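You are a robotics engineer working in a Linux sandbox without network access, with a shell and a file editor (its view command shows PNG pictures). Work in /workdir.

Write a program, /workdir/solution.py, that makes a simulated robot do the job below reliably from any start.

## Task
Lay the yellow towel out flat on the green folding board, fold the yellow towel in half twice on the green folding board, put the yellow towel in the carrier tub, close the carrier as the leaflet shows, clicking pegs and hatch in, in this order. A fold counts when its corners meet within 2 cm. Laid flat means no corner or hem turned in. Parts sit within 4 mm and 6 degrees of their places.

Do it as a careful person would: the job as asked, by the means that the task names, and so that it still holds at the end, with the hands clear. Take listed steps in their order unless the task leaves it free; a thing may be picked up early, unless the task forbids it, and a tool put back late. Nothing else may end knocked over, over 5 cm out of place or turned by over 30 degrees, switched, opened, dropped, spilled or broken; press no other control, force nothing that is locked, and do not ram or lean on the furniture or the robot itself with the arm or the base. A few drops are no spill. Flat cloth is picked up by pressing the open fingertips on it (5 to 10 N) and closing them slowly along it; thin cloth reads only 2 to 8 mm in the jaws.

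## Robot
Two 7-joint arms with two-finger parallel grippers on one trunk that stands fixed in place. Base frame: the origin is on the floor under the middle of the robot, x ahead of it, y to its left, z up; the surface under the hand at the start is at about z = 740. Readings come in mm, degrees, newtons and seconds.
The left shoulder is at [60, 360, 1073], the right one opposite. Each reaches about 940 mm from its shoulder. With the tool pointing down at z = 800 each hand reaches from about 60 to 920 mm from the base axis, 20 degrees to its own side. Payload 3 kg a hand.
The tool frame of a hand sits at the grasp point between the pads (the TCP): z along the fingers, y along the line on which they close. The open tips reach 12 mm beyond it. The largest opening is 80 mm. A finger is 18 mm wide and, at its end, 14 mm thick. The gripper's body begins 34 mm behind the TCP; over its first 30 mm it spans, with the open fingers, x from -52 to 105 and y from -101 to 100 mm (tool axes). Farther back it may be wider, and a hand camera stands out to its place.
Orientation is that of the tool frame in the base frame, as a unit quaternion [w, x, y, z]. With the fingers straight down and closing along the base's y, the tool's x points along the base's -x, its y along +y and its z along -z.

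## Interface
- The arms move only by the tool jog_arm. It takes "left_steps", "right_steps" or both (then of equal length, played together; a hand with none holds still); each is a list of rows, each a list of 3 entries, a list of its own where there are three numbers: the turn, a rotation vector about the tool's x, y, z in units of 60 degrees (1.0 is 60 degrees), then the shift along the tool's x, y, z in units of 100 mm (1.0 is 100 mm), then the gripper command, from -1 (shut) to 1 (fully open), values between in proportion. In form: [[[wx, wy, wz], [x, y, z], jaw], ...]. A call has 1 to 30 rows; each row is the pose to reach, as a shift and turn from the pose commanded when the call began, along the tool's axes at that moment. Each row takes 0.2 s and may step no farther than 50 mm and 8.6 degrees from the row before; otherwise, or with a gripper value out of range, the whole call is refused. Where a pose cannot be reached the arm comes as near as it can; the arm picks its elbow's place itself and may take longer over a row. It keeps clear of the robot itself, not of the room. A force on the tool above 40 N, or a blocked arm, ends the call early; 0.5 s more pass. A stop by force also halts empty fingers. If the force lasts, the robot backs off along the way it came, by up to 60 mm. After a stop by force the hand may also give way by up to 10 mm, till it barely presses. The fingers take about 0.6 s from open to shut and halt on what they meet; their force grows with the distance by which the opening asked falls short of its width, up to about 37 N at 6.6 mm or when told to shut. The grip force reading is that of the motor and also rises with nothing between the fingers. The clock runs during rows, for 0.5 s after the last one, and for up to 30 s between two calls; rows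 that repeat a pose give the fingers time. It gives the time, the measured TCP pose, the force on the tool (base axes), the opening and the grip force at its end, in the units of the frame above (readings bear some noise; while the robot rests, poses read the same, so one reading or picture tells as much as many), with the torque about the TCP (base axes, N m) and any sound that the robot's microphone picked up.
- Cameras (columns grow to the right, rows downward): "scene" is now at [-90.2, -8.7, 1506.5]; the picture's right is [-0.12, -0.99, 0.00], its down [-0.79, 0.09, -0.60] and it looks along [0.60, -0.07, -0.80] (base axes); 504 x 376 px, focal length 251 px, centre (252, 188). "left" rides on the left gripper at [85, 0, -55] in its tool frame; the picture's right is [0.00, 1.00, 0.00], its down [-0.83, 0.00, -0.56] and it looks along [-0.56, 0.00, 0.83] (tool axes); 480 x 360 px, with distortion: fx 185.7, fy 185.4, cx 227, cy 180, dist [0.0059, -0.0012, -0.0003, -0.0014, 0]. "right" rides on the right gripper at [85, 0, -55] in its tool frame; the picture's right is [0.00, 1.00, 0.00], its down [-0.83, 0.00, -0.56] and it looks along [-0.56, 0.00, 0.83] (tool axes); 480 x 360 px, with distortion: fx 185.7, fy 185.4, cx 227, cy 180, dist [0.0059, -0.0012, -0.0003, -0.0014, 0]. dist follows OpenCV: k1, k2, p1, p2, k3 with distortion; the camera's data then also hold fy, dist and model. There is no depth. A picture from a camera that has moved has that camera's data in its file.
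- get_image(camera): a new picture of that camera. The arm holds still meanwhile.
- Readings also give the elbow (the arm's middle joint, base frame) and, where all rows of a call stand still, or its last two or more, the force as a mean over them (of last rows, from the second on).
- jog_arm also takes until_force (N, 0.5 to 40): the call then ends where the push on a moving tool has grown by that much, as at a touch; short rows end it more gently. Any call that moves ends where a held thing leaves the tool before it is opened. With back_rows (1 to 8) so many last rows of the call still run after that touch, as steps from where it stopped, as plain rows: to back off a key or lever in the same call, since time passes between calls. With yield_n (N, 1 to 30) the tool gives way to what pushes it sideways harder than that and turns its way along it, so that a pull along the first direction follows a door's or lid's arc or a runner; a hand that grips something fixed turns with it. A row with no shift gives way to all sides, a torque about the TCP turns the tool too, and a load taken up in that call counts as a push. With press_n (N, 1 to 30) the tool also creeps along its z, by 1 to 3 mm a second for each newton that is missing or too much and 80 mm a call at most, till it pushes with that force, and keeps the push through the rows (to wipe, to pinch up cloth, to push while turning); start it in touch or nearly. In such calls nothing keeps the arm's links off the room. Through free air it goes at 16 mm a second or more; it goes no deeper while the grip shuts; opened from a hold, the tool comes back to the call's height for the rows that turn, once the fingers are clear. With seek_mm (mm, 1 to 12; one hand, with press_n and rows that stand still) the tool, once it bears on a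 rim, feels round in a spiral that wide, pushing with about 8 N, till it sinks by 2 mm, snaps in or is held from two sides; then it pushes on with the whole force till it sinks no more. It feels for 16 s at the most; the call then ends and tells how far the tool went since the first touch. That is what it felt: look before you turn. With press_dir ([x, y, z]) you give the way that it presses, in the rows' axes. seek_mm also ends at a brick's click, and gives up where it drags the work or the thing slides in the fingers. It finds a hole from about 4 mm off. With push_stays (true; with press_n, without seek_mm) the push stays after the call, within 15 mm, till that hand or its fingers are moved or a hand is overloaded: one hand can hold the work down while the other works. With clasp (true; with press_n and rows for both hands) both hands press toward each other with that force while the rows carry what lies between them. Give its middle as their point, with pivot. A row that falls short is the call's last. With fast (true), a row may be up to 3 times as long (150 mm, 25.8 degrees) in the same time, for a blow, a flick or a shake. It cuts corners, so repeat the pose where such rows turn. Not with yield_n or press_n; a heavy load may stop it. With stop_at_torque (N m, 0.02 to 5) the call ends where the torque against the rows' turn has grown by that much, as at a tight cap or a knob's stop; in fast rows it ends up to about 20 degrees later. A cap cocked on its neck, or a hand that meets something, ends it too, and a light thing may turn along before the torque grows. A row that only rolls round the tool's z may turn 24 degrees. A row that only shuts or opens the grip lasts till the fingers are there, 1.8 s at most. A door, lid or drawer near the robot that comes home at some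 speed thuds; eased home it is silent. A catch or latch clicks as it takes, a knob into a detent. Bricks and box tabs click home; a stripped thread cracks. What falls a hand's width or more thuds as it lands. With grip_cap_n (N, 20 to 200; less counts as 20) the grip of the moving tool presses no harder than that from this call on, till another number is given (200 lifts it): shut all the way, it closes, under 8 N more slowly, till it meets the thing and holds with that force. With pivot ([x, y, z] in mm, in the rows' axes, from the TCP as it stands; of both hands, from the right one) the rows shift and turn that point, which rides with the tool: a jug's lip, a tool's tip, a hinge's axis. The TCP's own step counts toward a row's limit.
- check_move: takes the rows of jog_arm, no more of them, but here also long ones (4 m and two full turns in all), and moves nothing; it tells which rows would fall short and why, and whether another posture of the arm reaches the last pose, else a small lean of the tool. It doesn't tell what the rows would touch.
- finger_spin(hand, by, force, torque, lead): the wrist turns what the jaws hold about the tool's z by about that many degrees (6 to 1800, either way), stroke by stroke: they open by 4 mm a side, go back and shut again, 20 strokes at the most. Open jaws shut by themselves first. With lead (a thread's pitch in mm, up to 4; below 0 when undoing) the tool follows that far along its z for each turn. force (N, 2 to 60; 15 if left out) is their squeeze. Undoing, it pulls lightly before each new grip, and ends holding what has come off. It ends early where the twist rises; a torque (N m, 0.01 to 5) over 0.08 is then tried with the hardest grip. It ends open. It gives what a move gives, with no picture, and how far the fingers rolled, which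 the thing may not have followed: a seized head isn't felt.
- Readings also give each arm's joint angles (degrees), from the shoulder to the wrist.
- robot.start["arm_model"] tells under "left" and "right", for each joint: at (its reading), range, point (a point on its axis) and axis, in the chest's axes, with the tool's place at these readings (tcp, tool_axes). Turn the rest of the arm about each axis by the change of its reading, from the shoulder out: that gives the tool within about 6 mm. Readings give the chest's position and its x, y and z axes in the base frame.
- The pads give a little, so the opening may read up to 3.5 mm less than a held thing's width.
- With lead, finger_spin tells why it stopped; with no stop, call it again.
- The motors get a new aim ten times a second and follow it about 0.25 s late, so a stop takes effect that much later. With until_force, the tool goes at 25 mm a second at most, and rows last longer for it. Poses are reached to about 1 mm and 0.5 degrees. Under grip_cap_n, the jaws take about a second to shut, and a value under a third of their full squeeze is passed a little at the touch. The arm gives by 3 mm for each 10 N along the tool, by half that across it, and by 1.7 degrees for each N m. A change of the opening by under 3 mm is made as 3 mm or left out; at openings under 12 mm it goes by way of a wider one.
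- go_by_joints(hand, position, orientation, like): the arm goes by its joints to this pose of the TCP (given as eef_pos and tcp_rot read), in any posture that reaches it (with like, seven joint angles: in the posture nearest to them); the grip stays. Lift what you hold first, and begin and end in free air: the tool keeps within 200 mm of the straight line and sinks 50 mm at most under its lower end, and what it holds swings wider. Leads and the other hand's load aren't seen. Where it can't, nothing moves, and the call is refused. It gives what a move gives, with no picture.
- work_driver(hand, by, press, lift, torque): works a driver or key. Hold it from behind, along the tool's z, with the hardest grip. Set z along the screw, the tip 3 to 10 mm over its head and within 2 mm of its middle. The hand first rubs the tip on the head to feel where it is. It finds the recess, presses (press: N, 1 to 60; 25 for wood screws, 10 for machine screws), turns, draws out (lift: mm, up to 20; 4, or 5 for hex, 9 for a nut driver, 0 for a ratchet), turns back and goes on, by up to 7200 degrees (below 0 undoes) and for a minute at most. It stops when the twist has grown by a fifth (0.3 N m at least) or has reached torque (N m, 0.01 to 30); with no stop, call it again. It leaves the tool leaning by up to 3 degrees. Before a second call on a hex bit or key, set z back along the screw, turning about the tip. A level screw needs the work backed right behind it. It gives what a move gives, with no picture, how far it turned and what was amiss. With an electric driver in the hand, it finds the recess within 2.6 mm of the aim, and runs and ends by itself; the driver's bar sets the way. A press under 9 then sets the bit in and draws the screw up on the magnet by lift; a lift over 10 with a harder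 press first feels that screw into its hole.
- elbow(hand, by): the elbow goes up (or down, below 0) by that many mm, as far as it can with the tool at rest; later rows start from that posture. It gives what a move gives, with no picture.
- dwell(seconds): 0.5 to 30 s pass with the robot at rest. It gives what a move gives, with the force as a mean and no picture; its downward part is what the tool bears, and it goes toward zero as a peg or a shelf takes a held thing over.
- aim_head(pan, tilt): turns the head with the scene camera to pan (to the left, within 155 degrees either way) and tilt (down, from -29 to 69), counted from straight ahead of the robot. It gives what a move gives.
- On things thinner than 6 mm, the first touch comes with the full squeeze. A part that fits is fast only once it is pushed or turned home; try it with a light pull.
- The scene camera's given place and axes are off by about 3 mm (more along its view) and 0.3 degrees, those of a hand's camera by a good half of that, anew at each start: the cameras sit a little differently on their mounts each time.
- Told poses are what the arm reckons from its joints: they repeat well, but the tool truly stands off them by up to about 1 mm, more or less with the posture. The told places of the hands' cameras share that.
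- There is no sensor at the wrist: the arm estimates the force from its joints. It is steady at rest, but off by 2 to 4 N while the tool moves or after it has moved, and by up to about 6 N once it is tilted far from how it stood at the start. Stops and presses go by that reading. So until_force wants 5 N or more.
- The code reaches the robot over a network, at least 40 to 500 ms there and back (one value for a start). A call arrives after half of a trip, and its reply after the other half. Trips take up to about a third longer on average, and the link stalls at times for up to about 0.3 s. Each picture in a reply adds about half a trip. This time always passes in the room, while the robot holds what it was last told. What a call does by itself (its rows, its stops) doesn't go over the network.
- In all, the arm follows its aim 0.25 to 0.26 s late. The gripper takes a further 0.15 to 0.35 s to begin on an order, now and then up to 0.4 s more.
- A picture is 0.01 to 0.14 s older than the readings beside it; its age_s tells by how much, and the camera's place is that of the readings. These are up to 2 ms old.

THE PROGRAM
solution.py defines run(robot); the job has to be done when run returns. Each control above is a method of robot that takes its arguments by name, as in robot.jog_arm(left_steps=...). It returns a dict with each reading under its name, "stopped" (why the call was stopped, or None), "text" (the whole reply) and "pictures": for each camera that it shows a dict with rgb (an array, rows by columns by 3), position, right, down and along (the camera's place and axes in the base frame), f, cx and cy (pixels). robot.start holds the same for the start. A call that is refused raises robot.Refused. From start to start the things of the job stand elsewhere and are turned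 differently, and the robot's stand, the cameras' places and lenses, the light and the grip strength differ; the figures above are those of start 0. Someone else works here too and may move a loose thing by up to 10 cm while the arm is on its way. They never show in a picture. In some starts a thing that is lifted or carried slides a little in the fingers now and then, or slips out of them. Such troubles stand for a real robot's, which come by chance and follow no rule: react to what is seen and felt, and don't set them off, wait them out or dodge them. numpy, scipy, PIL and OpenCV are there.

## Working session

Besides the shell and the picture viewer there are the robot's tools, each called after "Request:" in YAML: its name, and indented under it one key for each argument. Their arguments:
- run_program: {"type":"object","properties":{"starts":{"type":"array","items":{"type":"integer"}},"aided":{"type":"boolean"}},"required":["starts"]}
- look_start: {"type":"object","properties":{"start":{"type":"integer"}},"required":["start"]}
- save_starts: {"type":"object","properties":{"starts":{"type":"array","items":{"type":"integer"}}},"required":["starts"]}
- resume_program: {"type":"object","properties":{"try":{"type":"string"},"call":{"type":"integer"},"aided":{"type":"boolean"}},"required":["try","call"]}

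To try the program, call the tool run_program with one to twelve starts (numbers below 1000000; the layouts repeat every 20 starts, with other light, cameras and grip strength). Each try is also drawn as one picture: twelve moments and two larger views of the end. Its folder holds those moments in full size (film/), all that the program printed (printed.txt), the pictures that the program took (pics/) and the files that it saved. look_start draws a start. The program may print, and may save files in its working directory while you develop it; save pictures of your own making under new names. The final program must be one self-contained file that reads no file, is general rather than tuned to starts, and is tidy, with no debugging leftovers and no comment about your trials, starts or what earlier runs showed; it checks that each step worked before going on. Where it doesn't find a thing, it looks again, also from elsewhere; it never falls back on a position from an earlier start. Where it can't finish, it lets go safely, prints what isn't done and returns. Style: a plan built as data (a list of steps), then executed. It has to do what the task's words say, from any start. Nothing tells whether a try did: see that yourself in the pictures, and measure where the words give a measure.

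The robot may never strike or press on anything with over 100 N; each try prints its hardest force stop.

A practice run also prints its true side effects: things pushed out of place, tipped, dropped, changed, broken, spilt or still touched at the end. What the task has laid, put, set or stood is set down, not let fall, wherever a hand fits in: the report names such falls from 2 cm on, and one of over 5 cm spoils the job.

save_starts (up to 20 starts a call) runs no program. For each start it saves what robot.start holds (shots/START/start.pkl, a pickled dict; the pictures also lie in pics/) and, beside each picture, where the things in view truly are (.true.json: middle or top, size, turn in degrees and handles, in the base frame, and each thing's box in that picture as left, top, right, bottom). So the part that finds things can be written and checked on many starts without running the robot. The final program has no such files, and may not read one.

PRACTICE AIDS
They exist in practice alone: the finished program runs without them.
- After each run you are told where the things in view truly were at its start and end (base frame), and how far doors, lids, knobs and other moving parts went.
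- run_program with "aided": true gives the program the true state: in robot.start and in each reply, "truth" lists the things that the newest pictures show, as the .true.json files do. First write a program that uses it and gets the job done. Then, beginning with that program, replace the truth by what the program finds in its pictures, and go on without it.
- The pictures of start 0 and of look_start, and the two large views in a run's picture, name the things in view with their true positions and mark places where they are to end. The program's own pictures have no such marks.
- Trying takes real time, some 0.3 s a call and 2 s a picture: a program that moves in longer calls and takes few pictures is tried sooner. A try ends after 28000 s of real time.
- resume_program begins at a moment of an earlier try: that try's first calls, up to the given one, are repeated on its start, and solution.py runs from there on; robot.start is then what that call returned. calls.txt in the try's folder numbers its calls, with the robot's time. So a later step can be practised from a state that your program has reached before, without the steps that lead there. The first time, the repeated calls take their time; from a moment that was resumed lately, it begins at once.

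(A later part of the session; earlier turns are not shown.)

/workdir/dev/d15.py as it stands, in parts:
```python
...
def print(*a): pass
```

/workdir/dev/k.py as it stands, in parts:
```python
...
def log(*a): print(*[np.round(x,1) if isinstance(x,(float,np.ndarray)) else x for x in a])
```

```bash
cd /workdir; cat > dev/t115.py <<'EOF'
"""corner gaps from a pasted list"""
import sys, numpy as np, itertools, json
for line in sys.stdin:
    n,c=line.split(None,1); C=np.array(json.loads(c))
    print(n, 'xy', round(max(np.linalg.norm((a-b)[:2]) for a,b in itertools.combinations(C,2)),1), 'xyz', round(max(np.linalg.norm(a-b) for a,b in itertools.combinations(C,2)),1))
EOF
python3 dev/t115.py <<'EOF'
311 [[560.0, 396.0, 764.0], [551.0, 402.0, 747.0], [559.0, 408.0, 752.0], [568.0, 393.0, 758.0]]
312 [[646.0, 457.0, 758.0], [656.0, 442.0, 747.0], [663.0, 449.0, 750.0], [666.0, 451.0, 756.0]]
313 [[512.0, 401.0, 764.0], [503.0, 400.0, 747.0], [514.0, 401.0, 751.0], [515.0, 403.0, 757.0]]
314 [[602.0, 504.0, 765.0], [604.0, 499.0, 747.0], [618.0, 498.0, 751.0], [610.0, 504.0, 755.0]]
315 [[501.0, 304.0, 761.0], [498.0, 298.0, 747.0], [512.0, 297.0, 752.0], [497.0, 304.0, 756.0]]
316 [[557.0, 303.0, 761.0], [559.0, 295.0, 747.0], [572.0, 294.0, 753.0], [560.0, 300.0, 756.0]]
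317 [[508.0, 406.0, 762.0], [501.0, 402.0, 747.0], [517.0, 402.0, 750.0], [510.0, 403.0, 757.0]]
319 [[613.0, 356.0, 762.0], [608.0, 351.0, 747.0], [617.0, 354.0, 752.0], [625.0, 352.0, 756.0]]
321 [[611.0, 348.0, 765.0], [603.0, 352.0, 747.0], [619.0, 354.0, 752.0], [618.0, 348.0, 758.0]]
323 [[547.0, 312.0, 772.0], [553.0, 302.0, 747.0], [561.0, 308.0, 752.0], [567.0, 310.0, 757.0]]
326 [[610.0, 306.0, 763.0], [608.0, 301.0, 747.0], [613.0, 309.0, 751.0], [619.0, 306.0, 757.0]]
328 [[514.0, 498.0, 767.0], [507.0, 497.0, 747.0], [516.0, 504.0, 752.0], [518.0, 497.0, 758.0]]
EOF
grep -E "TROUBLE|SHORT" runs/084_*/log.txt | cut -c1-200; cat dev/p6_towel.py | sed -n 1,543p
```

```text
311 xy 19.2 xyz 22.2
312 xy 20.9 xyz 21.1
313 xy 12.4 xyz 19.3
314 xy 17.1 xyz 22.1
315 xy 16.6 xyz 17.0
316 xy 17.5 xyz 19.2
317 xy 16.0 xyz 17.0
319 xy 17.0 xyz 19.3
321 xy 16.1 xyz 20.1
323 xy 20.1 xyz 27.6
326 xy 12.1 xyz 16.9
328 xy 11.4 xyz 21.2
runs/084_start311/log.txt:TROUBLE Trouble('the cover has moved') 
runs/084_start314/log.txt:TROUBLE Trouble('the peg far has moved') 
runs/084_start316/log.txt:TROUBLE Trouble('the left hand was stopped (left hand): the held thing left the tool; the commanded pose is now the measured one') 
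runs/084_start316/log.txt:TROUBLE Trouble('the left hand was stopped (left hand): the held thing left the tool; the commanded pose is now the measured one') 
runs/084_start321/log.txt:TROUBLE Trouble('the cover does not go in') 
runs/084_start321/log.txt:TROUBLE Trouble('the peg far is not in the jaws as it should be') 
runs/084_start328/log.txt:TROUBLE Trouble('the peg far is not in the jaws as it should be') 


# ---------------------------------------------------------------- the towel

LONG, WIDE, LAYER = 356.0, 258.0, 3.7
STRIPE, STRIPE_PITCH = 16.0, 60.0
WHITE_HEM, YELLOW_HEM = -5.0, 7.0
OVERHANGS, UPPER_LEFT = (15.0, 7.0), 12.0
BITE, WIDE_BITE, ALL_LAYERS = 64.0, 76.0, 10.5
GRASP = 54.0

End = collections.namedtuple('End', 'corner ahead inside')


def tip(points, direction):
    """The corner of a patch that juts out farthest in a direction."""
    depths = points @ direction
    return points[depths > depths.max() - 4].mean(0) + 2.5 * direction


class Outline:
    """The towel from above. Sides: near, right, far, left; corner i begins side i, counter-clockwise."""

    def __init__(self, picture, name, base, z):
        """name and base are the name and the frame of the dark thing on which the towel lies."""
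        steps = np.arange(-320.0, 320.0)
        local = lattice(steps, steps, [z - base[2, 3]]).reshape(len(steps), len(steps), 3)
        grid = carry(base, local)
        ground = picture.colour('green' if name == 'board' else 'blue')
        layers = ground, picture.colour('yellow'), picture.rgb[..., 0], picture.chroma @ [1, -1]
        ground, yellow, red, warmth = (picture.sample(layer, grid) for layer in layers)
        ground = (ground > 0.6) & (np.abs(local[..., :2]) < np.add(SHAPES[name][0][1][:2], 20)).all(-1)
        ground, core = (cv2.morphologyEx(mask.astype(np.uint8), cv2.MORPH_OPEN, np.ones((4, 4)))
                        for mask in (ground, yellow > 0.62))
        if min(core.sum(), ground.sum()) < 4000:
            raise Trouble(f'the towel is not to be seen on the {name}')
        ground = cv2.erode(cv2.fillConvexPoly(ground, cv2.convexHull(cv2.findNonZero(ground)), 1), np.ones((5, 5)))
        red = np.nan_to_num(red)
        red *= cv2.blur(core.astype(np.float32), (91, 91)) / (cv2.blur(red * core, (91, 91)) + 1e-3)
        beside = (cv2.dilate(core, np.ones((53, 1))) > 0) & (warmth > 0.09) & (np.abs(yellow - 0.36) > 0.09)
        cloth = (core > 0) | (red > 0.68) & (beside | (ground > 0))
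        cloth = cv2.morphologyEx(cloth.astype(np.uint8), cv2.MORPH_OPEN, np.ones((3, 7)))
        _, labels = cv2.connectedComponents(cv2.morphologyEx(cloth, cv2.MORPH_CLOSE, np.ones((9, 7))))
        mask = (labels == np.bincount(labels[core > 0]).argmax()).astype(np.uint8)
        rim = tuple(max(cv2.findContours(mask, cv2.RETR_EXTERNAL, cv2.CHAIN_APPROX_NONE)[0], key=len)[:, 0, ::-1].T)
        self.eye = picture.position
        self.points, self.yellow, self.rim = grid[mask > 0], core[mask > 0] > 0, grid[rim]
        self.hidden = (cv2.dilate(np.isnan(yellow).astype(np.uint8), np.ones((7, 7)))[rim] > 0).mean()
        shade = cv2.morphologyEx(cv2.blur(red, (5, 5)), cv2.MORPH_BLACKHAT, np.ones((1, 31)))
        shade = np.clip(shade - 0.08, 1e-6, None) * cv2.erode(mask, np.ones((15, 15)))
        self.ridge = np.tensordot(shade, grid, 2) / max(shade.sum(), 1e-9)
        yaw = heading(base[:, 0])
        yaw += wrap(cv2.minAreaRect(self.rim[:, :2].astype(np.float32))[2] - yaw, 90)
        self.normals = np.array([toward(yaw + 180 + 90 * side) for side in range(4)])
        self.ahead, self.left = self.normals[2:]
        self.diagonals = unit(self.normals + np.roll(self.normals, 1, 0))
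        self.corners = np.array([tip(self.points, diagonal) for diagonal in self.diagonals])
        self.blunt = (self.points @ self.diagonals.T > (self.corners * self.diagonals).sum(1) - 20).sum(0) / 400
        self.centre = at_height((self.rim @ self.normals.T).max(0) @ self.normals / 2, z)

    def lengths(self):
        return np.linalg.norm(np.roll(self.corners, -1, 0) - self.corners, axis=1)

    def folds(self):
        """How often the towel is folded, by its size; 0 also where it is in disorder."""
        fits = [np.abs(self.lengths() - np.tile([LONG / folds, WIDE / 2], 2)).max() < 45 for folds in (1, 2)]
        return fits.index(True) + 1 if any(fits) else 0

    def along(self, side, share):
        return self.corners[side] * (1 - share) + self.corners[(side + 1) % 4] * share

    def raised(self, points, z):
        """Where points truly are if they lie at that height."""
        return self.eye + (points - self.eye) * (z - self.eye[2]) / (self.centre[2] - self.eye[2])

    def flap(self):
        """For a corner that is turned in: where it lies and where it belongs. None if there is none."""
        corner = self.blunt.argmax()
        neighbour, way = self.corners[3 - corner], self.normals[0 if corner < 2 else 2]
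        offsets = self.rim - neighbour
        side = offsets[(np.abs(offsets @ way - 55) < 35) & (np.abs(offsets @ self.left) < 25)]
        slope = np.polyfit(side @ way, side @ self.left, 1)[0] if len(side) > 30 else 0
        proper = neighbour + WIDE * unit(way + slope * self.left)
        distances = np.linalg.norm(self.raised(self.rim, BOARD_TOP + 11) - proper, axis=1)
        if self.blunt[corner] < 1.7 or distances.min() < 22:
            return None
        inward = unit(self.rim[distances < distances.min() + 6].mean(0) - proper)
        return proper + (2 * distances.min() - 14) * inward, proper

    def misplacement(self, side):
        """How the two corners of a side would have to move to make a true rectangle with the opposite side."""
        ends, across = self.corners[[side, side - 3]], self.corners[[side - 1, side - 2]]
        return across + (WIDE, LONG)[side % 2] * np.cross(unit(across[1] - across[0]), Z) - ends

    def end(self, end, hem, z):
        """The top layer at the left (0) or right (1) near corner, by its stripes; hem is where its first one begins.

        Gives its corner, and how far that lies ahead of and inside the layer under it.
        """
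        out = self.normals[3 - 2 * end]
        depths, inside = self.points @ self.ahead, (self.corners[end] - self.points) @ out

        def matches(edge, chosen, depth):
            behind = depths[chosen] - edge
            return ((behind - hem) % STRIPE_PITCH < STRIPE) != self.yellow[chosen], (behind > 1) & (behind < depth)

        strip, near = (inside > 20) & (inside < 38), inside < 38
        edge = max(depths[strip].min() + np.arange(-6, 40, 0.5),
                   key=lambda edge: np.logical_and(*matches(edge, strip, 90)).sum())
        agree, band = matches(edge, near, 33)
        columns = np.histogram(inside[near][agree & band], np.arange(-12, 39, 2))[0]
        top = 38 - 2 * np.interp(columns / 64, (0.7 if hem == YELLOW_HEM else 0.5, 0.85), (0, 1)).sum()
        outer = 38 - band.sum() / 32
        corner = self.corners[end] + (edge - self.corners[end] @ self.ahead) * self.ahead - top * out
        corner, shown = self.raised(corner, z), edge - np.percentile(depths[near & self.yellow], 0.5) + 4
        widths = np.histogram(depths[near] - edge, np.arange(0, 62, 2))[0] / 2
        notches = np.convolve(widths, [0.5, 0.5, 0, -0.5, -0.5], 'valid')
        if end and shown <= 0 and notches.max() > 4 and notches.argmax() > 1:
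            return End(corner, -2.0 * notches.argmax() - 4, notches.max() + 3)
        hidden = 0.0 if depths[strip].max() - edge < WIDE / 2 + 10 else -26.0
        return End(corner, shown if shown > 0 else hidden, (self.corners[end] - corner) @ out - outer)

    def crease_ends(self):
        """After two folds, the far left corners: the upper half is yellow there, the lower one white."""
        depths, outs = self.points @ self.ahead, self.points @ self.left
        far = np.percentile(depths[(outs > outs.max() - 70) & self.yellow], 99.5)
        upper = min(outs[self.yellow & (np.abs(far - back - depths) < 1.5)].max() for back in range(6, 30, 3))
        sliver = outs > upper + 4
        lower = outs[depths > far - 25].max()
        lower_far = np.percentile(depths[sliver], 99.5) if lower > upper + 8 else far - 3
        corners = ((far + 3, upper, 34), (lower_far, lower, 13))
        return [self.raised(at_height(depth * self.ahead + out * self.left, self.centre[2]), BOARD_TOP + height)
                for depth, out, height in corners]


def arc(start, end, height, count):
    return [start + (end - start) * (1 - np.cos(angle)) / 2 + height * np.sin(angle) * Z
            for angle in np.linspace(0, np.pi, count + 1)[1:]]


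def lay(start, way, drop, count):
    """Points along which hanging cloth is drawn out as it is lowered."""
    return [start + way * (share + np.sin(share * np.pi / 2)) / 2 - drop * share * Z
            for share in np.linspace(0, 1, count + 1)[1:]]


class Towel:
    """Smoothing, folding and stowing the towel."""

    def __init__(self, hands, eyes):
        self.hands, self.eyes, self.things = hands, eyes, hands.things
        self.place = self.shape = self.ends = self.aim = None
        self.bite = BITE

    def look(self, layers, base='board'):
        """The outline from straight above, with nothing of it behind the fingers."""
        z = (BOARD_TOP if base == 'board' else TABLE + 4) + LAYER * layers
        for attempt in range(3):
            place, self.place = self.things[base][:3, 3] if self.place is None else self.place, None
            height = {1: 290, 2: 220, 4: 200}[layers] + 40 * attempt
            views = []
            for lean in (16, 23, 30):
                rotation = tool(0, lean - CAMERA_LEAN)
                eye = at_height(place, z + height) - 1.3 * height * np.tan(np.radians(lean - 14)) * X
                views.append(frame(eye - rotation @ CAMERA_AT, rotation))
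            hand, number, angles = self.hands.choose(HANDS, [[view] for view in views], OPEN, np.arange(3) / 3)
            self.hands.travel(hand, views[number], angles, OPEN)
            picture = self.eyes.take(hand)
            self.eyes.find(picture, base)
            shape = self.shape = Outline(picture, base, self.things[base], z)
            self.place = shape.centre
            log('SHAPE', shape.corners[:, :2].round().astype(int), 'len', shape.lengths().round().astype(int), 'blunt', shape.blunt, 'hid', shape.hidden * 100, 'area', len(shape.points) / 1000)
            self.eyes.robot.towel()
            if shape.hidden < 0.02:
                return shape
        raise Trouble('the towel cannot be seen whole')

    def postures(self, hands, points, closing, opening, **options):
        """Choose the hand and how it faces for work along some points, with the jaws closing that way (or any)."""
        yaws = range(-135, 181, 45) if closing is None else heading(closing) + np.array([-90, 90])
        choices = lattice(yaws, (0, -12, 12, -24, 24))
        turns = [tool(yaw, lean) for yaw, lean in choices]
        courses = [[frame(point, rotation) for point in [points[0] + 45 * Z, *points]] for rotation in turns]
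        hand, number, angles = self.hands.choose(hands, courses, opening, np.abs(choices[:, 1]) / 8)
        self.hands.travel(hand, courses[number][0], angles, opening, **options)
        return hand, turns[number]

    def press(self, poses, force):
        """Put the open fingertips on the cloth."""
        if self.hands.through({hand: [shifted(pose, 4 * Z)] for hand, pose in poses.items()}, step=14):
            raise Trouble('something is in the way above the towel')
        self.hands.follow({hand: [(self.hands.pose(hand), self.hands.grip[hand])] * 6 for hand in poses}, press_n=force)

    def gather(self, paths, force):
        """Shut the jaws along the cloth; a stop on the way only means that the cloth gave."""
        for _ in range(5):
            if not self.hands.follow(paths, press_n=force):
                return
            widest = max(self.hands.opening(hand) for hand in paths)
            for hand, path in paths.items():
                path = [row for row in path if row[1] < widest - 1] or path[-3:]
                paths[hand] = [(shifted(pose, (self.hands.pose(hand) - path[0][0])[2, 3] * Z), opening)
                               for pose, opening in path]

    def pinch(self, poses, force):
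        self.press(poses, force)
        openings = [*np.arange(self.hands.grip[next(iter(poses))] - 3.5, 0, -3.5), 0, 0, 0, 0]
        self.gather({hand: [(self.hands.pose(hand), opening) for opening in openings] for hand in poses}, force)

    def check_hold(self, hands, least):
        if any(self.hands.opening(hand) < least for hand in hands):
            raise Trouble('the towel is not in the jaws')

    def sweep(self, ways):
        """Carry cloth through points, one row for each."""
        stopped = self.hands.follow({hand: [(frame(point, rotation), 0) for point in points]
                                     for hand, (points, rotation) in ways.items()})
        if stopped:
            raise Trouble(f'with the towel, the hand was {stopped}')

    def let_go(self, hands, openings, away=0.0):
        self.hands.jaws(hands, *openings)
        self.hands.through({hand: [shifted(self.hands.pose(hand), away + rise * Z) for rise in (30, 70)]
                            for hand in hands}, step=15)

    def drag(self, ways, opening, layers):
        """Slide the top layer under the fingertips; each way is a start, a shift and how the jaws lie."""
        poses, shifts = {}, {}
        for hands, (start, shift, closing) in ways.items():
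            start = at_height(start, BOARD_TOP + layers * LAYER + TIP)
            hand, rotation = self.postures(hands, [start, start + shift], closing, opening, alone=len(ways) == 1)
            poses[hand], shifts[hand] = frame(start, rotation), shift
        self.press(poses, 6)
        self.hands.through({hand: [shifted(self.hands.pose(hand), shifts[hand])] for hand in poses}, step=5, press_n=6)
        self.hands.through({hand: [shifted(self.hands.pose(hand), 45 * Z)] for hand in poses}, step=15)

    def onto_board(self, points):
        """The least shift that brings these points onto the board."""
        board, room = self.things['board'], np.array(SHAPES['board'][0][1][:2])
        local = carry(np.linalg.inv(board), points)[:, :2]
        return board[:3, :2] @ (np.clip(-room - local.min(0), 0, None) - np.clip(local.max(0) - room, 0, None))

    def tug(self, point, way, out, layers, lift):
< truncated lines 263-303 >
...1) % 4}
        if short[side - 2] > 18:
            end = max(corners, key=lambda end: (shape.ridge - shape.centre) @ shape.normals[end])
            out, along = shape.normals[end], shape.normals[end - 1]
            shift = min(shape.misplacement(end), key=np.linalg.norm)
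            shift += along * (along @ self.onto_board(shape.corners[[end, end - 3]] + shift))
            log('PULL', end, shift)
            return self.drag({HANDS: (shape.along(end, 0.5) - 14 * out, shift + 5 * out, np.cross(Z, out))}, OPEN, 1)

        def merit(end):
            corner, out = shape.corners[corners[end]], shape.normals[end]
            lag = np.percentile(shape.rim @ out, 96) - corner @ out
            return lag + 3 * min(self.onto_board([corner + short[side] * out]) @ out + 12, 0)
        end = max(corners, key=merit)
        log('CORNER', corners[end], end, short[side])
        start = shape.corners[corners[end]] - 36 * shape.diagonals[corners[end]]
        return self.drag({HANDS: (start, short[side] * shape.normals[end], None)}, 8, 1)

    def lay_flat(self):
        pinched = set()
        for attempt in range(13):
            shape, slack = self.look(1), 2 * max(attempt - 5, 0)
            if shape.folds():
                return
            if len(shape.points) < 0.55 * LONG * WIDE:
                raise Trouble('the towel lies in a heap')
            flap, short = shape.flap(), np.array([LONG, WIDE, LONG, WIDE]) - shape.lengths()
            if flap:
                self.turn_out(*flap)
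                pinched.add(shape.blunt.argmax())
            elif short.max() < 25 and np.linalg.norm(self.onto_board(shape.corners)) > 24 + 2 * slack:
                pinched.add(self.draw_in(shape))
            elif pinched:
                self.iron(shape, pinched.pop())
            elif short.max() > 9 + slack:
                self.smooth(shape, short)
            else:
                return
        raise Trouble('the towel does not come to lie flat')

    def end_poses(self, edge, inward, rotation, layers, wide, most):
        """The closing of a grasp over an edge: the inner finger pins the stack, the outer one shoves from the board."""
        thick, side = layers * LAYER + 0.2, np.sign(rotation[:, 1] @ inward)
        inner = at_height(edge + (wide - 9) * inward, BOARD_TOP + thick)
        rows = []
        for opening in [*np.arange(wide, 0, -3.5), 0, 0, 0]:
            gap = max(opening, 16 + 2 * layers)
            rolled = turn(np.cross(inward, Z), min(most, np.degrees(np.arcsin(thick / (gap + 14))))) @ rotation
            rows.append((frame(inner - rolled @ [0, side * gap / 2, TIP], rolled), opening))
        return rows

    def take_edge(self, hands, edge, inward, layers, wide, most, sequels):
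        """Grasp all layers at an edge; sequels gives, for a way of facing, the courses that the hand may take next."""
        choices = []
        for lean, side in lattice((0, -8, 8), (-90, 90)):
            rotation = tool(heading(inward) + side, lean)
            rows = self.end_poses(edge, inward, rotation, layers, wide, most)
            grasp = [shifted(rows[at][0], lift * Z) for at, lift in ((0, 50), (0, 4), (-1, 4))]
            choices += [([*grasp, *sequel], abs(lean) / 5, rows, rotation) for sequel in sequels(rotation)]
        courses, prices, _, _ = zip(*choices)
        hand, number, angles = self.hands.choose(hands, courses, 40, np.array(prices))
        course, _, rows, rotation = choices[number]
        self.hands.travel(hand, course[0], angles, wide)
        self.press({hand: rows[0][0]}, 7)
        sunk = (self.hands.pose(hand) - rows[0][0])[2, 3] * Z
        self.gather({hand: [(shifted(pose, sunk), opening) for pose, opening in rows[1:]]}, 7)
        self.check_hold([hand], 1.5 * layers)
        return hand, rotation, course[3:]

    def fold_once(self):
        """Lift the towel by its long middle line with both hands, and lay the two hanging halves down together."""
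        shape = self.shape
        if shape.folds():
            return
        board, ahead, left = self.things['board'], shape.ahead, shape.left
        points = {LEFT: shape.along(3, 0.5) - 28 * left, RIGHT: shape.along(1, 0.5) + 28 * left}
        points = {hand: at_height(point, BOARD_TOP + LAYER + TIP) for hand, point in points.items()}
        move = at_height(carry(board, [np.clip(550 - board[0, 3], 40, 100), 24, 0]) - shape.centre, 0)
        turns = {hand: self.postures([hand], [point, point + move + 6 * Z], ahead, 44, alone=False)[1]
                 for hand, point in points.items()}
        self.pinch({hand: frame(point, turns[hand]) for hand, point in points.items()}, 7)
        self.check_hold(HANDS, 3)
        ways = {}
        for hand, point in points.items():
            start = self.hands.pose(hand)[:3, 3]
            top = at_height(point + move - 138 * ahead + 1.5 * SIDE[hand] * left, BOARD_TOP + TIP + 142)
            touched = top + 35 * ahead - 29 * Z
            ways[hand] = ([*np.linspace(start, start + 142 * Z, 8)[1:], *np.linspace(start + 142 * Z, top, 7)[1:],
                           *np.linspace(top, touched, 5)[1:], *lay(touched, 110 * ahead, 103, 14)], turns[hand])
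        self.sweep(ways)
        self.let_go(HANDS, (12, 24, 36, 36, 36))
        self.place = shape.centre + move - WIDE / 4 * ahead

    def even_up(self):
        """Slide the corners of the upper layer onto those of the lower one.

        The upper layer will be the inner one of the next fold and come out too long; half of that is shared out now.
        """
        for attempt in range(7):
            shape = self.look(2)
            if not shape.folds():
                raise Trouble('the towel has not been folded')
            if shape.folds() == 2:
                return
            ends = self.ends = [shape.end(end, WHITE_HEM, BOARD_TOP + z) for end, z in enumerate((18, 9.5))]
            log('LAYERS', *[x for end in ends for x in (end.corner[:2], end.ahead, end.inside)])
            aheads = [-end.ahead if abs(end.ahead) > 9 + attempt else 0 if attempt or end.ahead > 0 else overhang
                      for end, overhang in zip(ends, OVERHANGS)]
            across = 0 if abs(ends[1].ahead) > 14 else UPPER_LEFT - ends[1].inside
            if abs(across) < 3 + attempt and not any(aheads):
                return
            self.drag({(hand,): (end.corner + 30 * shape.ahead - 26 * SIDE[hand] * shape.left,
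                                 1.08 * (across * shape.left + ahead * shape.ahead), shape.ahead)
                       for hand, end, ahead in zip(HANDS, ends, aheads)}, 16, 2)
        raise Trouble('the corners of the first fold do not meet')

    def right_edge(self):
        """Where the once-folded towel is taken for the second fold."""
        corner = self.ends[1].corner - self.ends[1].inside * self.shape.left
        return corner + GRASP * unit(at_height(self.shape.corners[2] - corner, 0))

    def in_the_way(self):
        """The things that the hand would meet when it takes the right end."""
        if self.shape.folds() == 2:
            return []
        rows = self.end_poses(self.right_edge(), self.shape.left, tool(heading(self.shape.ahead)), 2, 60, 13)
        balls = posed(hand_balls(40), [pose for pose, _ in rows])
        return [name for name, pose in self.things.items() if name != 'board'
                and clearance(balls, [box(pose, *corners) for corners in SHAPES[kind_of(name)]]).min() < 8]

    def fold_twice(self):
        """Take both layers at the right end, and lay that end on the left one."""
        if self.shape.folds() == 2:
            return
        hands, (left, right), edge = self.hands, self.ends, self.right_edge()
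        inward = unit(at_height(left.corner - right.corner, 0))
        ahead = np.cross(inward, Z)
        self.aim = left.corner - left.ahead / 2 * ahead - 5 * inward
        goal = at_height(self.aim + (GRASP - 3) * ahead - 55 * inward, BOARD_TOP + 36)
        log('AIM', left.corner[:2], left.ahead, self.aim[:2])
        hand, rotation, _ = self.take_edge([RIGHT], edge, inward, 2, 60, 13, lambda rotation: [[frame(goal, rotation)]])
        start = hands.pose(hand)[:3, 3] + 18 * Z + 14 * inward
        hands.move(hand, frame(start, rotation), step=5)
        self.check_hold([hand], 5)
        self.sweep({hand: (arc(start, goal, 108, 24), rotation)})
        self.let_go([hand], (20, 35, 45, 45, 45))
        self.place = self.aim + WIDE / 4 * ahead - LONG / 4 * inward

    def match_corners(self):
        """See that both corners of the upper half lie on those under them, and slide them there if they do not."""
        for attempt in range(6):
            shape = self.look(4)
            if shape.folds() != 2:
                raise Trouble('the towel has not been folded twice')
            upper, lower = shape.crease_ends()
            top = shape.end(0, YELLOW_HEM, BOARD_TOP + 22)
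            short, miss = at_height(lower - upper, 0), at_height(self.aim - top.corner, 0)
            moved_whole = np.linalg.norm(miss) > 35 and np.linalg.norm(short) < 15
            log('TOP', *top, 'miss', miss, 'crease', upper, short)
            spare = np.clip(-miss @ shape.left, 0, 6)
            miss += spare * shape.left
            if np.linalg.norm(short) > 18 + 1.5 * attempt and spare < 3 and attempt < 3:
                shift = short - np.clip(short @ shape.ahead, -3, 6) * shape.ahead - 9 * shape.left
                self.drag({HANDS: (upper - 23 * shape.ahead - 34 * shape.left, shift, shape.left)}, 8, 5)
            elif np.linalg.norm(miss) > 7 + attempt and not moved_whole:
                start = top.corner + 40 * shape.ahead - 36 * shape.left
                self.drag({HANDS: (start, miss + 2 * unit(miss), shape.ahead)}, 16, 4)
            else:
                return
        raise Trouble('the corners of the second fold do not meet')

    def stow(self):
        """Take all layers near their open corner, and draw the hanging towel out on the floor of the tub."""
        hands, tub = self.hands, self.eyes.look('tub')
        shape = self.look(4)
        inward, edge = shape.ahead, shape.along(0, 0.275)
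        edge = edge + ((shape.rim - edge)[np.abs((shape.rim - edge) @ shape.left) < 12] @ inward).min() * inward
        edge = shape.raised(edge, BOARD_TOP + 12)
        held = at_height(edge + (self.bite - 18) * inward, TABLE + 37)
        hang = ((shape.corners - held) @ inward).max() + 8
        lifted = held + 0.5 * hang * inward + (hang + 90) * Z

        def sequels(rotation):
            for spin in (-90, 90):
                quarter = turn(Z, heading(tub[:, 0]) + spin - heading(inward))
                middle = tub[:3, 3] + quarter @ shape.left * (shape.left @ (held - shape.centre) - 10)
                end = at_height(middle - 21 * quarter @ inward, held[2] + 16)
                top = at_height(middle + 69 * quarter @ inward, TABLE + TIP + 22 + hang)
                turned = quarter @ rotation
                yield [frame(lifted, rotation), frame(top + 60 * Z, turned), frame(end + 34 * Z, turned)]

        hand, rotation, course = self.take_edge(HANDS, edge, inward, 4, self.bite, 20, sequels)
        if hands.opening(hand) < ALL_LAYERS and self.bite < WIDE_BITE:
            self.bite = WIDE_BITE
            raise Trouble('a layer is missing from the jaws')
        lifted, top, end = (shifted(pose, -lift * Z) for pose, lift in zip(course, (0, 60, 34)))
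        log('STOW', hang, top[:3, 3], end[:3, 3], hand, hands.opening(hand)); self.snap(hand, 'shut')
        start = hands.pose(hand)[:3, 3]
        hands.move(hand, *(frame(start + (lifted[:3, 3] - start) * [along, along, up], rotation)
                           for along, up in ((0.05, 0.13), (0.43, 0.4), (0.8, 0.65), (1, 1))), step=12, within=15)
        self.check_hold([hand], 5)
        hands.move(hand, shifted(top, 60 * Z), step=20, hold=3, within=15)
        change = self.eyes.shift_of('tub')
        log('SHIFT', change[:2, 3])
        top, end = change @ top, change @ end
        hands.move(hand, shifted(top, 60 * Z), top, step=12, within=15)
        first, last = top[:3, 3], end[:3, 3]
        touched = first + 0.25 * at_height(last - first, 0) - 0.2 * hang * Z
        points = [*np.linspace(first, touched, 6)[1:],
                  *lay(touched, at_height(last - touched, 0), (touched - last)[2], 14)]
        self.sweep({hand: (points, end[:3, :3])})
        self.snap(hand, 'laid')
        self.spread(hand, unit(at_height(last - first, 0)))
        self.snap(hand, 'free')
        self.place = self.things['tub'][:3, 3]

    def spread(self, hand, out):
        """Open only the outer finger, with room under the gathered edges, so that they unfurl outward."""
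        hands = self.hands
        pose, shut = hands.pose(hand), hands.opening(hand)
        openings = [*np.linspace(shut + 4, 55, 10), 55, 55, 55]
        hands.follow({hand: [(shifted(pose, out * (opening - shut) / 2), opening) for opening in openings]})
        self.snap(hand, 'open')
        self.let_go([hand], [55])

    def snap(self, hand, tag):
        self.eyes.robot.get_image(camera=hand); log('SNAP', tag); self.eyes.robot.towel()

    def tuck_in(self):
        """See that nothing of the towel lies on the rim of the tub, and push in what does."""
        *half, rim = SHAPES['tub'][0][1]
        inside = np.array([half[0] - 8, half[1] - 8, rim])
        for _ in range(4):
            shape = self.look(4, 'tub')
            tub = self.things['tub']
            local = carry(np.linalg.inv(tub), shape.raised(shape.points[shape.yellow], TABLE + rim))
            over = (local - np.clip(local, -inside, inside)) * [1, 1, 0]
            depths = np.linalg.norm(over, axis=1)
            log('INTUB', np.abs(local[:, :2]).max(0))
            if (depths > 0).sum() < 60:
                return
            if (depths > 0).mean() > 0.5:
                break
            out, middle = tub[:3, :3] @ unit(over.mean(0)), carry(tub, local[depths > 0].mean(0)) + (TIP + 5) * Z
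            start, end = middle + (depths.max() + 16) * out, middle - (depths.max() / 2 + 36) * out
            hand, rotation = self.postures(HANDS, [start, end], np.cross(Z, out), 16)
            self.hands.through({hand: [frame(start, rotation), frame(end, rotation)]}, step=8, until_force=8)
            self.hands.through({hand: [shifted(self.hands.pose(hand), 45 * Z)]}, step=15)
        raise Trouble('the towel does not lie in the tub')

    def release(self):
        """Lower what cloth a hand still holds, and open it."""
        hands = self.hands
        shut = [hand for hand in hands.free() if hands.grip[hand] < 10]
        holding = [hand for hand in shut if hands.opening(hand) > 1.2]
        if holding:
            hands.through({hand: [shifted(hands.pose(hand), min(BOARD_TOP + 36 - hands.pose(hand)[2, 3], 0) * Z)]
                           for hand in holding}, step=6, until_force=8)
        if shut:
            self.let_go(shut, (15, 30, 40, 40))
```

```bash
cd /workdir; for s in 311 312 313 314 315 316 317 319 321 323 326 328; do echo "== $s"; grep -E "^(LAYERS|AIM|TOP|STOW|INTUB)" runs/084_start$s/log.txt | cut -c1-140 | sed 's/\.\([],]\)/\1/g' ; done; grep -B1 -E "^SNAP" runs/084_start312/log.txt runs/084_start323/log.txt | grep picture; grep -B3 INTUB runs/084_start3{12,23}/log.txt | grep picture
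```

```text
== 311
LAYERS [437.9,196.4] 0.0 9.0 [435.8,-148] -10.0 9.5
LAYERS [450.8,200.2] 0.0 9.4 [443.7,-145.4] 0.0 13.1
AIM [450.8,200.2] 0.0 [450.6,195.2]
TOP [458.4,191.2,778] 6.8 12.9 miss [-7.7,4.1,0] crease [574.8,175.5,790] [2.2,25.4,0]
TOP [460.1,198.8,778] 7.2 7.6 miss [-9.4,-3.5,0] crease [575.6,185.8,790] [4.6,16.2,0]
TOP [449.9,201,778] 8.1 4.6 miss [0.7,-5.8,0] crease [570.2,187,790] [2.2,17.1,0]
STOW 97.3 [525.3,259.2,871.3] [525.1,349.2,793] left 11.2
INTUB [70.7,61.1]
== 312
LAYERS [485.2,241.6] 0.0 9.3 [500.9,-103.8] 0.0 10.1
LAYERS [498.4,243.4] 0.0 9.7 [506.4,-102.2] 0.0 11.1
AIM [498.4,243.4] 0.0 [498.5,238.4]
TOP [494.3,235.7,778] 8.4 13.9 miss [4.2,2.6,0] crease [615.2,236.3,790] [1,16.8,0]
STOW 97.9 [626.7,308.8,871.9] [626.6,398.8,793] left 12.5
INTUB [71.3,68.1]
== 313
LAYERS [416.2,199.5] 0.0 9.1 [427.5,-145.2] 0.0 8.2
LAYERS [430.6,203.5] 0.0 9.1 [432.8,-141.3] 0.0 12.0
AIM [430.6,203.5] 0.0 [430.7,198.5]
TOP [434.1,197.4,778] 6.7 11.6 miss [-3.5,1.1,0] crease [552.3,190.2,790] [3.4,20.2,0]
TOP [435.3,203.7,778] 7.1 5.2 miss [-4.7,-5.2,0] crease [552.1,195.7,790] [3.7,17.4,0]
STOW 96.9 [474.6,258.8,870.9] [474.4,348.8,793] left 11.7
INTUB [64.9,59.8]
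== 314
LAYERS [467.1,297] 0.0 9.2 [456.8,-47.9] 0.0 9.0
LAYERS [480,299] 0.0 9.7 [462.7,-45.3] 0.0 11.2
AIM [480,299] 0.0 [479.8,294]
TOP [480.8,290.7,778] 6.8 13.5 miss [-1,3.3,0] crease [600.4,274.7,790] [5.9,25.2,0]
TOP [483.7,297.8,778] 8.4 8.0 miss [-3.9,-3.8,0] crease [602,285.2,790] [4.5,17.8,0]
STOW 93.8 [574.4,358.8,867.8] [574.2,448.8,793] left 12.6
INTUB [70.7,74.9]
== 315
LAYERS [434.2,96.1] 0.0 9.3 [423.6,-249.1] 0.0 6.6
LAYERS [448.2,99.7] 8.1 10.1 [430.4,-246] 0.0 10.2
AIM [448.2,99.7] 8.1 [443.9,94.9]
TOP [443.3,88.6,778] 5.7 17.6 miss [0.6,6.4,0] crease [563.4,75.8,790] [1.5,29.2,0]
TOP [445.1,100.9,778] 7.3 8.4 miss [-1.2,-6,0] crease [562.7,90.7,790] [-8,20.3,0]
STOW 95.0 [474,159.1,869] [473.8,249.1,793] right 11.3
INTUB [62.7,61.1]
== 316
LAYERS [439.5,87.9] 0.0 9.2 [441,-255] 0.0 9.8
LAYERS [450.8,88.6] 6.5 10.4 [447.1,-256.8] 0.0 8.9
AIM [450.8,88.6] 6.5 [447.6,83.7]
TOP [445.4,77,778] 6.1 15.9 miss [2.2,6.7,0] crease [566.1,68.4,790] [4.8,28.7,0]
TOP [444,91,778] 6.5 6.9 miss [3.6,-7.4,0] crease [564,84.9,790] [2.1,18.4,0]
STOW 92.6 [525,159.3,866.6] [524.6,249.3,793] left 11.8
INTUB [66.1,65.7]
== 317
LAYERS [409.2,202.7] 0.0 9.5 [398.9,-143.4] 0.0 7.1
LAYERS [424.5,207.1] 0.0 9.8 [404.3,-140] 0.0 10.2
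AIM [424.5,207.1] 0.0 [424.2,202.1]
TOP [425.4,197.7,778] 6.8 13.4 miss [-1.2,4.4,0] crease [544.4,179.4,790] [4.5,26.3,0]
TOP [428.6,208.8,778] 7.1 5.3 miss [-4.4,-6.7,0] crease [546.3,192,790] [0.3,19.2,0]
STOW 94.1 [475.9,259.2,868.1] [475.8,349.2,793] left 12.1
INTUB [64.3,67]
== 319
LAYERS [456,139.9] 0.0 8.8 [450.6,-205.2] 0.0 8.8
LAYERS [469.1,143.5] 0.0 8.8 [454,-202.9] 0.0 10.7
AIM [469.1,143.5] 0.0 [468.9,138.5]
TOP [467.5,135.4,778] 7.4 13.1 miss [1.4,3.1,0] crease [587.8,128.9,790] [2.3,13.5,0]
STOW 94.9 [577,208.9,868.9] [576.7,298.9,793] left 11.5
INTUB [69,62]
== 321
LAYERS [462.2,150.6] 0.0 8.2 [456.2,-198.4] -10.0 8.0
LAYERS [476.5,154.3] 0.0 9.2 [463,-194.3] 0.0 9.3
AIM [476.5,154.3] 0.0 [476.3,149.3]
TOP [477.5,145,778] 5.5 11.5 miss [-1.2,4.3,0] crease [595.3,129.2,790] [4.6,23.8,0]
TOP [479,151.7,778] 7.1 7.8 miss [-2.7,-2.4,0] crease [596.4,139.1,790] [2.1,18.4,0]
STOW 96.3 [573.8,209.3,870.3] [573.4,299.3,793] left 12.9
INTUB [67.9,69.3]
== 323
LAYERS [435.4,100.3] 0.0 9.0 [434.2,-246.9] 0.0 7.9
LAYERS [447.2,104.5] 0.0 9.5 [438.3,-243] 0.0 10.9
AIM [447.2,104.5] 0.0 [447,99.5]
TOP [450.5,96.4,778] 6.2 13.0 miss [-3.4,3.1,0] crease [568.4,88.3,790] [2.1,14.4,0]
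STOW 94.6 [530.2,158.2,868.6] [530.3,248.2,793] left 13.3
INTUB [74.8,69.6]
== 326
LAYERS [470.3,97.7] 0.0 7.9 [460.3,-246.7] 0.0 7.2
LAYERS [484,100.6] 0.0 9.5 [466.3,-243.4] 0.0 10.9
AIM [484,100.6] 0.0 [483.7,95.6]
TOP [486,97.5,778] 6.7 11.3 miss [-2.3,-1.9,0] crease [604.3,83.5,790] [2.6,18.4,0]
TOP [486.9,100.5,778] 6.7 6.9 miss [-3.2,-4.9,0] crease [604.7,86.8,790] [4.4,15.4,0]
STOW 93.5 [575,159.3,867.5] [575,249.3,793] left 12.9
INTUB [66.1,62.9]
== 328
LAYERS [421.4,292.1] 0.0 9.4 [429.8,-56.2] 0.0 8.6
LAYERS [433.3,295.6] 0.0 9.5 [435.3,-53.6] 0.0 10.9
AIM [433.3,295.6] 0.0 [433.3,290.6]
TOP [436.1,287.8,778] 7.4 11.6 miss [-2.8,2.8,0] crease [555.7,277.6,790] [-0.5,24.1,0]
TOP [436.8,297.1,778] 8.3 4.4 miss [-3.5,-6.6,0] crease [555.8,289.7,790] [3.2,13.6,0]
STOW 96.4 [477.4,359.2,870.4] [477.1,449.2,793] left 12.7
INTUB [64.6,62.5]
runs/084_start312/log.txt-#147 picture left
runs/084_start312/log.txt-#153 picture left
runs/084_start312/log.txt-#155 picture left
runs/084_start312/log.txt-#158 picture left
runs/084_start323/log.txt-#150 picture left
runs/084_start323/log.txt-#156 picture left
runs/084_start323/log.txt-#158 picture left
runs/084_start323/log.txt-#161 picture left
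runs/084_start312/log.txt-#163 picture left
runs/084_start323/log.txt-#166 picture left
```

```bash
cd /workdir; ls -d runs/07[2-9]_* | cut -d_ -f1 | uniq -c; python3 - <<'EOF'
import glob,re
for f in sorted(glob.glob('runs/07[6-9]_*/log.txt')):
    L=open(f).read().split('\n')
    tops=[l for l in L if l.startswith('TOP')]
    if not tops: continue
    i=max(j for j,l in enumerate(L) if l.startswith('STOW')) if any(l.startswith('STOW') for l in L) else None
    if i is None: continue
    pre=[l for l in L[:i] if 'TRUE4' in l][-1]; post=[l for l in L if 'TRUE4' in l][-1]
    c=lambda s: re.sub(r'BL \[.*?\] ','',s.strip()[6:])
    t=tops[-1].split()
    print(f[5:17],len(tops),'in',t[3],'miss',t[5],'short',t[-1],'|',c(pre),'|',c(post))
EOF
```

```text
      1 runs/072
      1 runs/073
      1 runs/074
     12 runs/075
      1 runs/076
      1 runs/077
     12 runs/078
     12 runs/079
078_start133 2 in 5.1 miss [-5.3,-4.8,0.] short [3.6,13.2,0.] | TL [-4,7,6] TR [2,13,12] BR [2,7,19] GAP 13.2 | TL [4,7,5] TR [11,2,11] BR [2,1,21] GAP 11.2
078_start238 2 in 6.4 miss [-2.6,0.6,0.] short [3.8,14.8,0.] | TL [-3,7,7] TR [2,11,12] BR [0,3,19] GAP 11.2 | TL [9,7,5] TR [15,2,11] BR [1,3,17] GAP 15.1
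078_start247 2 in 4.1 miss [-6.2,-4.,0.] short [4.1,15.,0.] | TL [1,10,7] TR [6,9,13] BR [7,8,19] GAP 10.8 | TL [8,6,7] TR [5,-2,19] BR [-2,-2,31] GAP 12.8
078_start252 3 in 7.1 miss [1.6,-1.4,0.] short [3.2,14.8,0.] | TL [-5,7,7] TR [1,13,12] BR [-4,5,21] GAP 13.0 | TL [6,11,9] TR [12,8,13] BR [-2,8,17] GAP 14.4
078_start260 2 in 4.8 miss [-3.9,-5.7,0.] short [3.8,13.5,0.] | TL [0,6,8] TR [6,8,13] BR [4,5,19] GAP 10.0 | TL [7,4,6] TR [9,-4,12] BR [-3,-2,19] GAP 12.2
078_start261 2 in 6.4 miss [-5.5,-3.1,0.] short [-6.5,21.4,0.] | TL [1,12,8] TR [4,6,17] BR [7,4,21] GAP 12.0 | TL [16,0,4] TR [9,-4,14] BR [6,-5,23] GAP 16.0
078_start262 2 in 5.4 miss [-2.6,-2.1,0.] short [3.5,15.9,0.] | TL [1,7,6] TR [3,7,12] BR [3,1,19] GAP 7.6 | TL [11,0,4] TR [10,-3,11] BR [-4,-4,21] GAP 15.5
078_start265 1 in 6.2 miss [-7.,-1.2,0.] short [2.2,14.3,0.] | TL [-1,10,7] TR [0,12,13] BR [3,5,20] GAP 12.0 | TL [16,1,3] TR [18,-5,10] BR [10,-4,17] GAP 18.7
078_start271 3 in 6.6 miss [8.1,-3.3,0.] short [1.9,17.4,0.] | TL [-8,11,7] TR [-6,7,13] BR [-12,3,18] GAP 13.6 | TL [14,7,3] TR [6,4,10] BR [-1,9,15] GAP 15.7
078_start284 3 in 4.5 miss [5.7,-3.8,0.] short [2.2,14.7,0.] | TL [1,12,7] TR [1,12,13] BR [-3,7,18] GAP 12.0 | TL [16,0,5] TR [12,4,9] BR [3,5,15] GAP 16.0
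078_start289 3 in 6.7 miss [4.3,-3.6,0.] short [2.2,13.,0.] | TL [0,11,7] TR [3,14,13] BR [-2,7,18] GAP 14.3 | TL [16,0,4] TR [16,-2,10] BR [1,4,13] GAP 16.2
078_start292 2 in 5.0 miss [-5.9,-1.2,0.] short [3.5,12.,0.] | TL [0,9,6] TR [3,9,12] BR [6,7,18] GAP 9.5 | TL [10,0,5] TR [14,-9,12] BR [10,-11,24] GAP 16.6
079_start247 1 in 7.1 miss [-4.3,1.2,0.] short [2.8,16.4,0.] | TL [0,9,8] TR [6,12,13] BR [4,4,19] GAP 13.4 | TL [12,4,7] TR [18,-7,11] BR [2,-2,16] GAP 19.3
079_start252 2 in 4.8 miss [-3.8,0.9,0.] short [3.,13.8,0.] | TL [-1,9,5] TR [1,10,12] BR [2,4,18] GAP 10.0 | TL [10,1,4] TR [13,1,10] BR [7,2,16] GAP 13.0
079_start263 2 in 4.2 miss [-4.3,-5.,0.] short [3.4,14.,0.] | TL [-4,10,6] TR [0,13,12] BR [1,9,19] GAP 13.0 | TL [8,16,13] TR [15,9,21] BR [12,5,27] GAP 17.9
079_start265 1 in 12.7 miss [-1.2,0.4,0.] short [1.9,12.5,0.] | TL [-1,8,7] TR [2,14,12] BR [-2,6,19] GAP 14.1 | TL [9,1,5] TR [16,5,9] BR [2,9,14] GAP 16.8
079_start266 2 in 6.3 miss [-4.7,-0.6,0.] short [4.2,17.2,0.] | TL [-1,11,7] TR [3,12,13] BR [2,6,19] GAP 12.4 | TL [14,-2,5] TR [11,1,10] BR [5,3,21] GAP 14.1
079_start268 1 in 10.7 miss [-4.6,0.4,0.] short [0.6,17.7,0.] | TL [-1,8,6] TR [3,12,12] BR [3,2,18] GAP 12.4 | TL [9,3,5] TR [12,3,11] BR [-1,1,19] GAP 13.2
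079_start270 2 in 7.7 miss [-1.5,-0.1,0.] short [4.8,16.2,0.] | TL [3,12,7] TR [8,10,13] BR [5,4,19] GAP 12.8 | TL [17,0,4] TR [11,3,10] BR [7,2,17] GAP 17.0
079_start271 1 in 7.5 miss [0.7,0.8,0.] short [1.7,17.1,0.] | TL [0,9,5] TR [1,8,12] BR [-4,-1,18] GAP 10.8 | TL [16,-4,4] TR [17,-8,10] BR [6,-1,14] GAP 18.8
079_start274 2 in 4.5 miss [-3.,-2.2,0.] short [3.9,13.,0.] | TL [1,9,7] TR [4,10,13] BR [1,6,19] GAP 10.8 | TL [11,1,3] TR [11,2,9] BR [7,2,15] GAP 11.2
079_start277 2 in 6.1 miss [-3.1,0.8,0.] short [3.4,14.7,0.] | TL [-7,2,5] TR [0,11,12] BR [0,3,18] GAP 11.4 | TL [1,9,4] TR [11,6,9] BR [3,5,16] GAP 12.5
079_start284 2 in 6.2 miss [0.9,-0.2,0.] short [2.9,14.6,0.] | TL [3,11,7] TR [0,11,13] BR [-4,4,21] GAP 11.4 | TL [13,1,3] TR [13,0,9] BR [6,1,16] GAP 13.0
079_start289 2 in 5.9 miss [-7.1,-2.5,0.] short [3.2,14.2,0.] | TL [-3,5,6] TR [6,10,12] BR [3,3,19] GAP 11.7 | TL [7,3,5] TR [14,-4,11] BR [7,-3,17] GAP 14.6
```

```bash
cd /workdir; for s in 321 328; do echo "=== $s"; grep -B9 -A12 "TROUBLE.*jaws" runs/084_start$s/log.txt | grep -v picture | cut -c1-150 | sed 's/ J \[.*\]//'; done; echo; grep -B16 "TROUBLE.*go in" runs/084_start321/log.txt | cut -c1-170 | sed 's/ J \[[^]]*\]//'
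```

```text
=== 321
#276 t648 jog r [741.4,-143.,911.8] F [1,0,-2] op 79.8 g 0  
#277 t652 go_ r [730.3,-141.1,903.6] F [0,2,0] op 79.8 g 0  
#278 t653 jog r [729.8,-140.2,818.4] F [0,1,-1] op 79.8 g 0  
CORR peg far [0.7,0.7,0.] 1.3 86.9
#280 t655 jog r [730.3,-140.3,818.3] F [0,1,-1] op 39.9 g 0  
#281 t657 jog r [730.4,-139.8,779.5] F [1,1,0] op 39.9 g 0  {'until_force': 12}
#282 t659 jog r [731.1,-140.2,753.9] F [0,1,-2] op 39.9 g 0  {'until_force': 10}
#283 t662 jog r [730.9,-140.9,753.8] F [0,2,-1] op 0.0 g 22  
TROUBLE Trouble('the peg far is not in the jaws as it should be') 
#284 t664 jog r [730.9,-140.9,753.8] F [0,2,-1] op 39.9 g 0  
#285 t666 jog r [730.3,-140.3,799.1] F [0,1,0] op 39.9 g 0  
#286 t667 jog r [730.7,-140.8,828.9] F [1,1,-2] op 39.9 g 0  
== click the far peg in 286
#287 t669 jog r [730.7,-140.8,897.2] F [1,2,-2] op 39.9 g 0  
#288 t672 go_ r [629.7,-704.,993.4] F [1,1,0] op 39.9 g 0  
#289 t675 go_ r [160.7,-959.9,1079.1] F [1,2,0] op 39.9 g 0  
#290 t679 go_ l [590.1,282.1,1002.2] F [0,-1,2] op 79.8 g 0  
#292 t684 go_ l [159.4,960.1,1080.5] F [0,0,0] op 79.8 g 0  
#293 t686 jog r [160.6,-959.6,1079.7] F [0,2,0] op 80.1 g 0  
#294 t688 go_ r [641.4,-714.5,1009.4] F [0,1,0] op 80.1 g 0  
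=== 328
#275 t605 jog l [666.2,185.3,912.5] F [-1,0,0] op 79.6 g 0  
#276 t606 go_ l [656.9,189.2,903.7] F [0,-1,0] op 79.6 g 0  
#277 t608 jog l [657.4,188.8,819.4] F [-1,1,0] op 79.6 g 0  
CORR peg far [-0.5,-0.1,0.] 0.4 89.0
#279 t610 jog l [656.2,190.1,817.8] F [1,0,0] op 39.5 g 0  
#280 t612 jog l [656.7,189.3,779.5] F [0,0,1] op 39.5 g 0  {'until_force': 12}
#281 t614 jog l [656.3,188.4,753.9] F [0,0,1] op 39.5 g 0  {'until_force': 10}
#282 t616 jog l [656.2,188.4,753.6] F [0,0,1] op 0.0 g 28  
TROUBLE Trouble('the peg far is not in the jaws as it should be') 
#283 t618 jog l [656.2,188.4,753.6] F [-1,0,1] op 40.0 g 0  
#284 t620 jog l [655.3,188.7,798.4] F [0,1,-2] op 40.0 g 0  
#285 t622 jog l [655.1,188.5,828.4] F [-1,0,-1] op 40.0 g 0  
== click the far peg in 285
#286 t623 jog l [655.3,188.3,828.6] F [-1,0,-1] op 80.1 g 0  
#287 t625 jog l [655.3,188.8,897.2] F [-1,0,-2] op 80.1 g 0  
#288 t627 go_ l [485.1,427.7,1002.8] F [0,1,0] op 80.1 g 0  
#290 t629 go_ l [668.5,188.7,912.8] F [1,2,0] op 80.1 g 0  
#291 t631 jog l [669.7,189.,844.2] F [0,2,1] op 80.1 g 0  
#293 t633 jog l [668.7,189.7,911.8] F [-1,2,-2] op 80.1 g 0  

#186 t413 jog r [490.3,-440.9,841.9] F [1,2,1] op 39.9 g 0  {'until_force': 10}
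#187 t416 jog r [490.3,-440.9,842.] F [1,2,0] op 14.0 g 28  
#188 t419 jog r [490.6,-440.3,887.1] F [0,1,-2] op 13.6 g 28  
#189 t420 jog r [491.,-440.3,921.4] F [2,2,-4] op 13.6 g 28  
#190 t424 go_ r [547.9,279.2,959.2] F [1,0,-4] op 13.6 g 28  
#191 t426 jog r [548.5,278.,926.7] F [0,0,-4] op 13.6 g 28  
#192 t428 jog r [548.3,278.5,915.] F [1,0,-2] op 13.6 g 28  {'until_force': 7}
    | stopped in row 10 (right hand): the force on the tool changed by as much as was asked; the commanded pose now lies on the row's line, as far along as the tool got
LACK [0.2,-0.3,20.] [1.1,0.2,-1.5] [9.,34.,16.]
#193 t431 jog r [548.2,278.6,914.9] F [-2,-4,6] op 13.6 g 28  {'press_n': 9, 'press_dir': [0.2621032037612979, 0.0038308775528770045, 0.9650322455
PUSH 9 {} [548.2,278.6,914.9]
LACK [0.1,-0.2,19.9]
#194 t448 jog r [550.5,281.2,914.5] F [-6,5,3] op 13.6 g 28  {'press_n': 12, 'press_dir': [0.26210510636298473, 0.006634003165047309, 0.9650165300
    | the right tool went since the first touch: [2.1, 2.3, -0.8]
PUSH 12 {'seek_mm': 7} [550.5,281.2,914.5]
LACK seek [2.4,2.4,19.5]
TROUBLE Trouble('the cover does not go in') 
```

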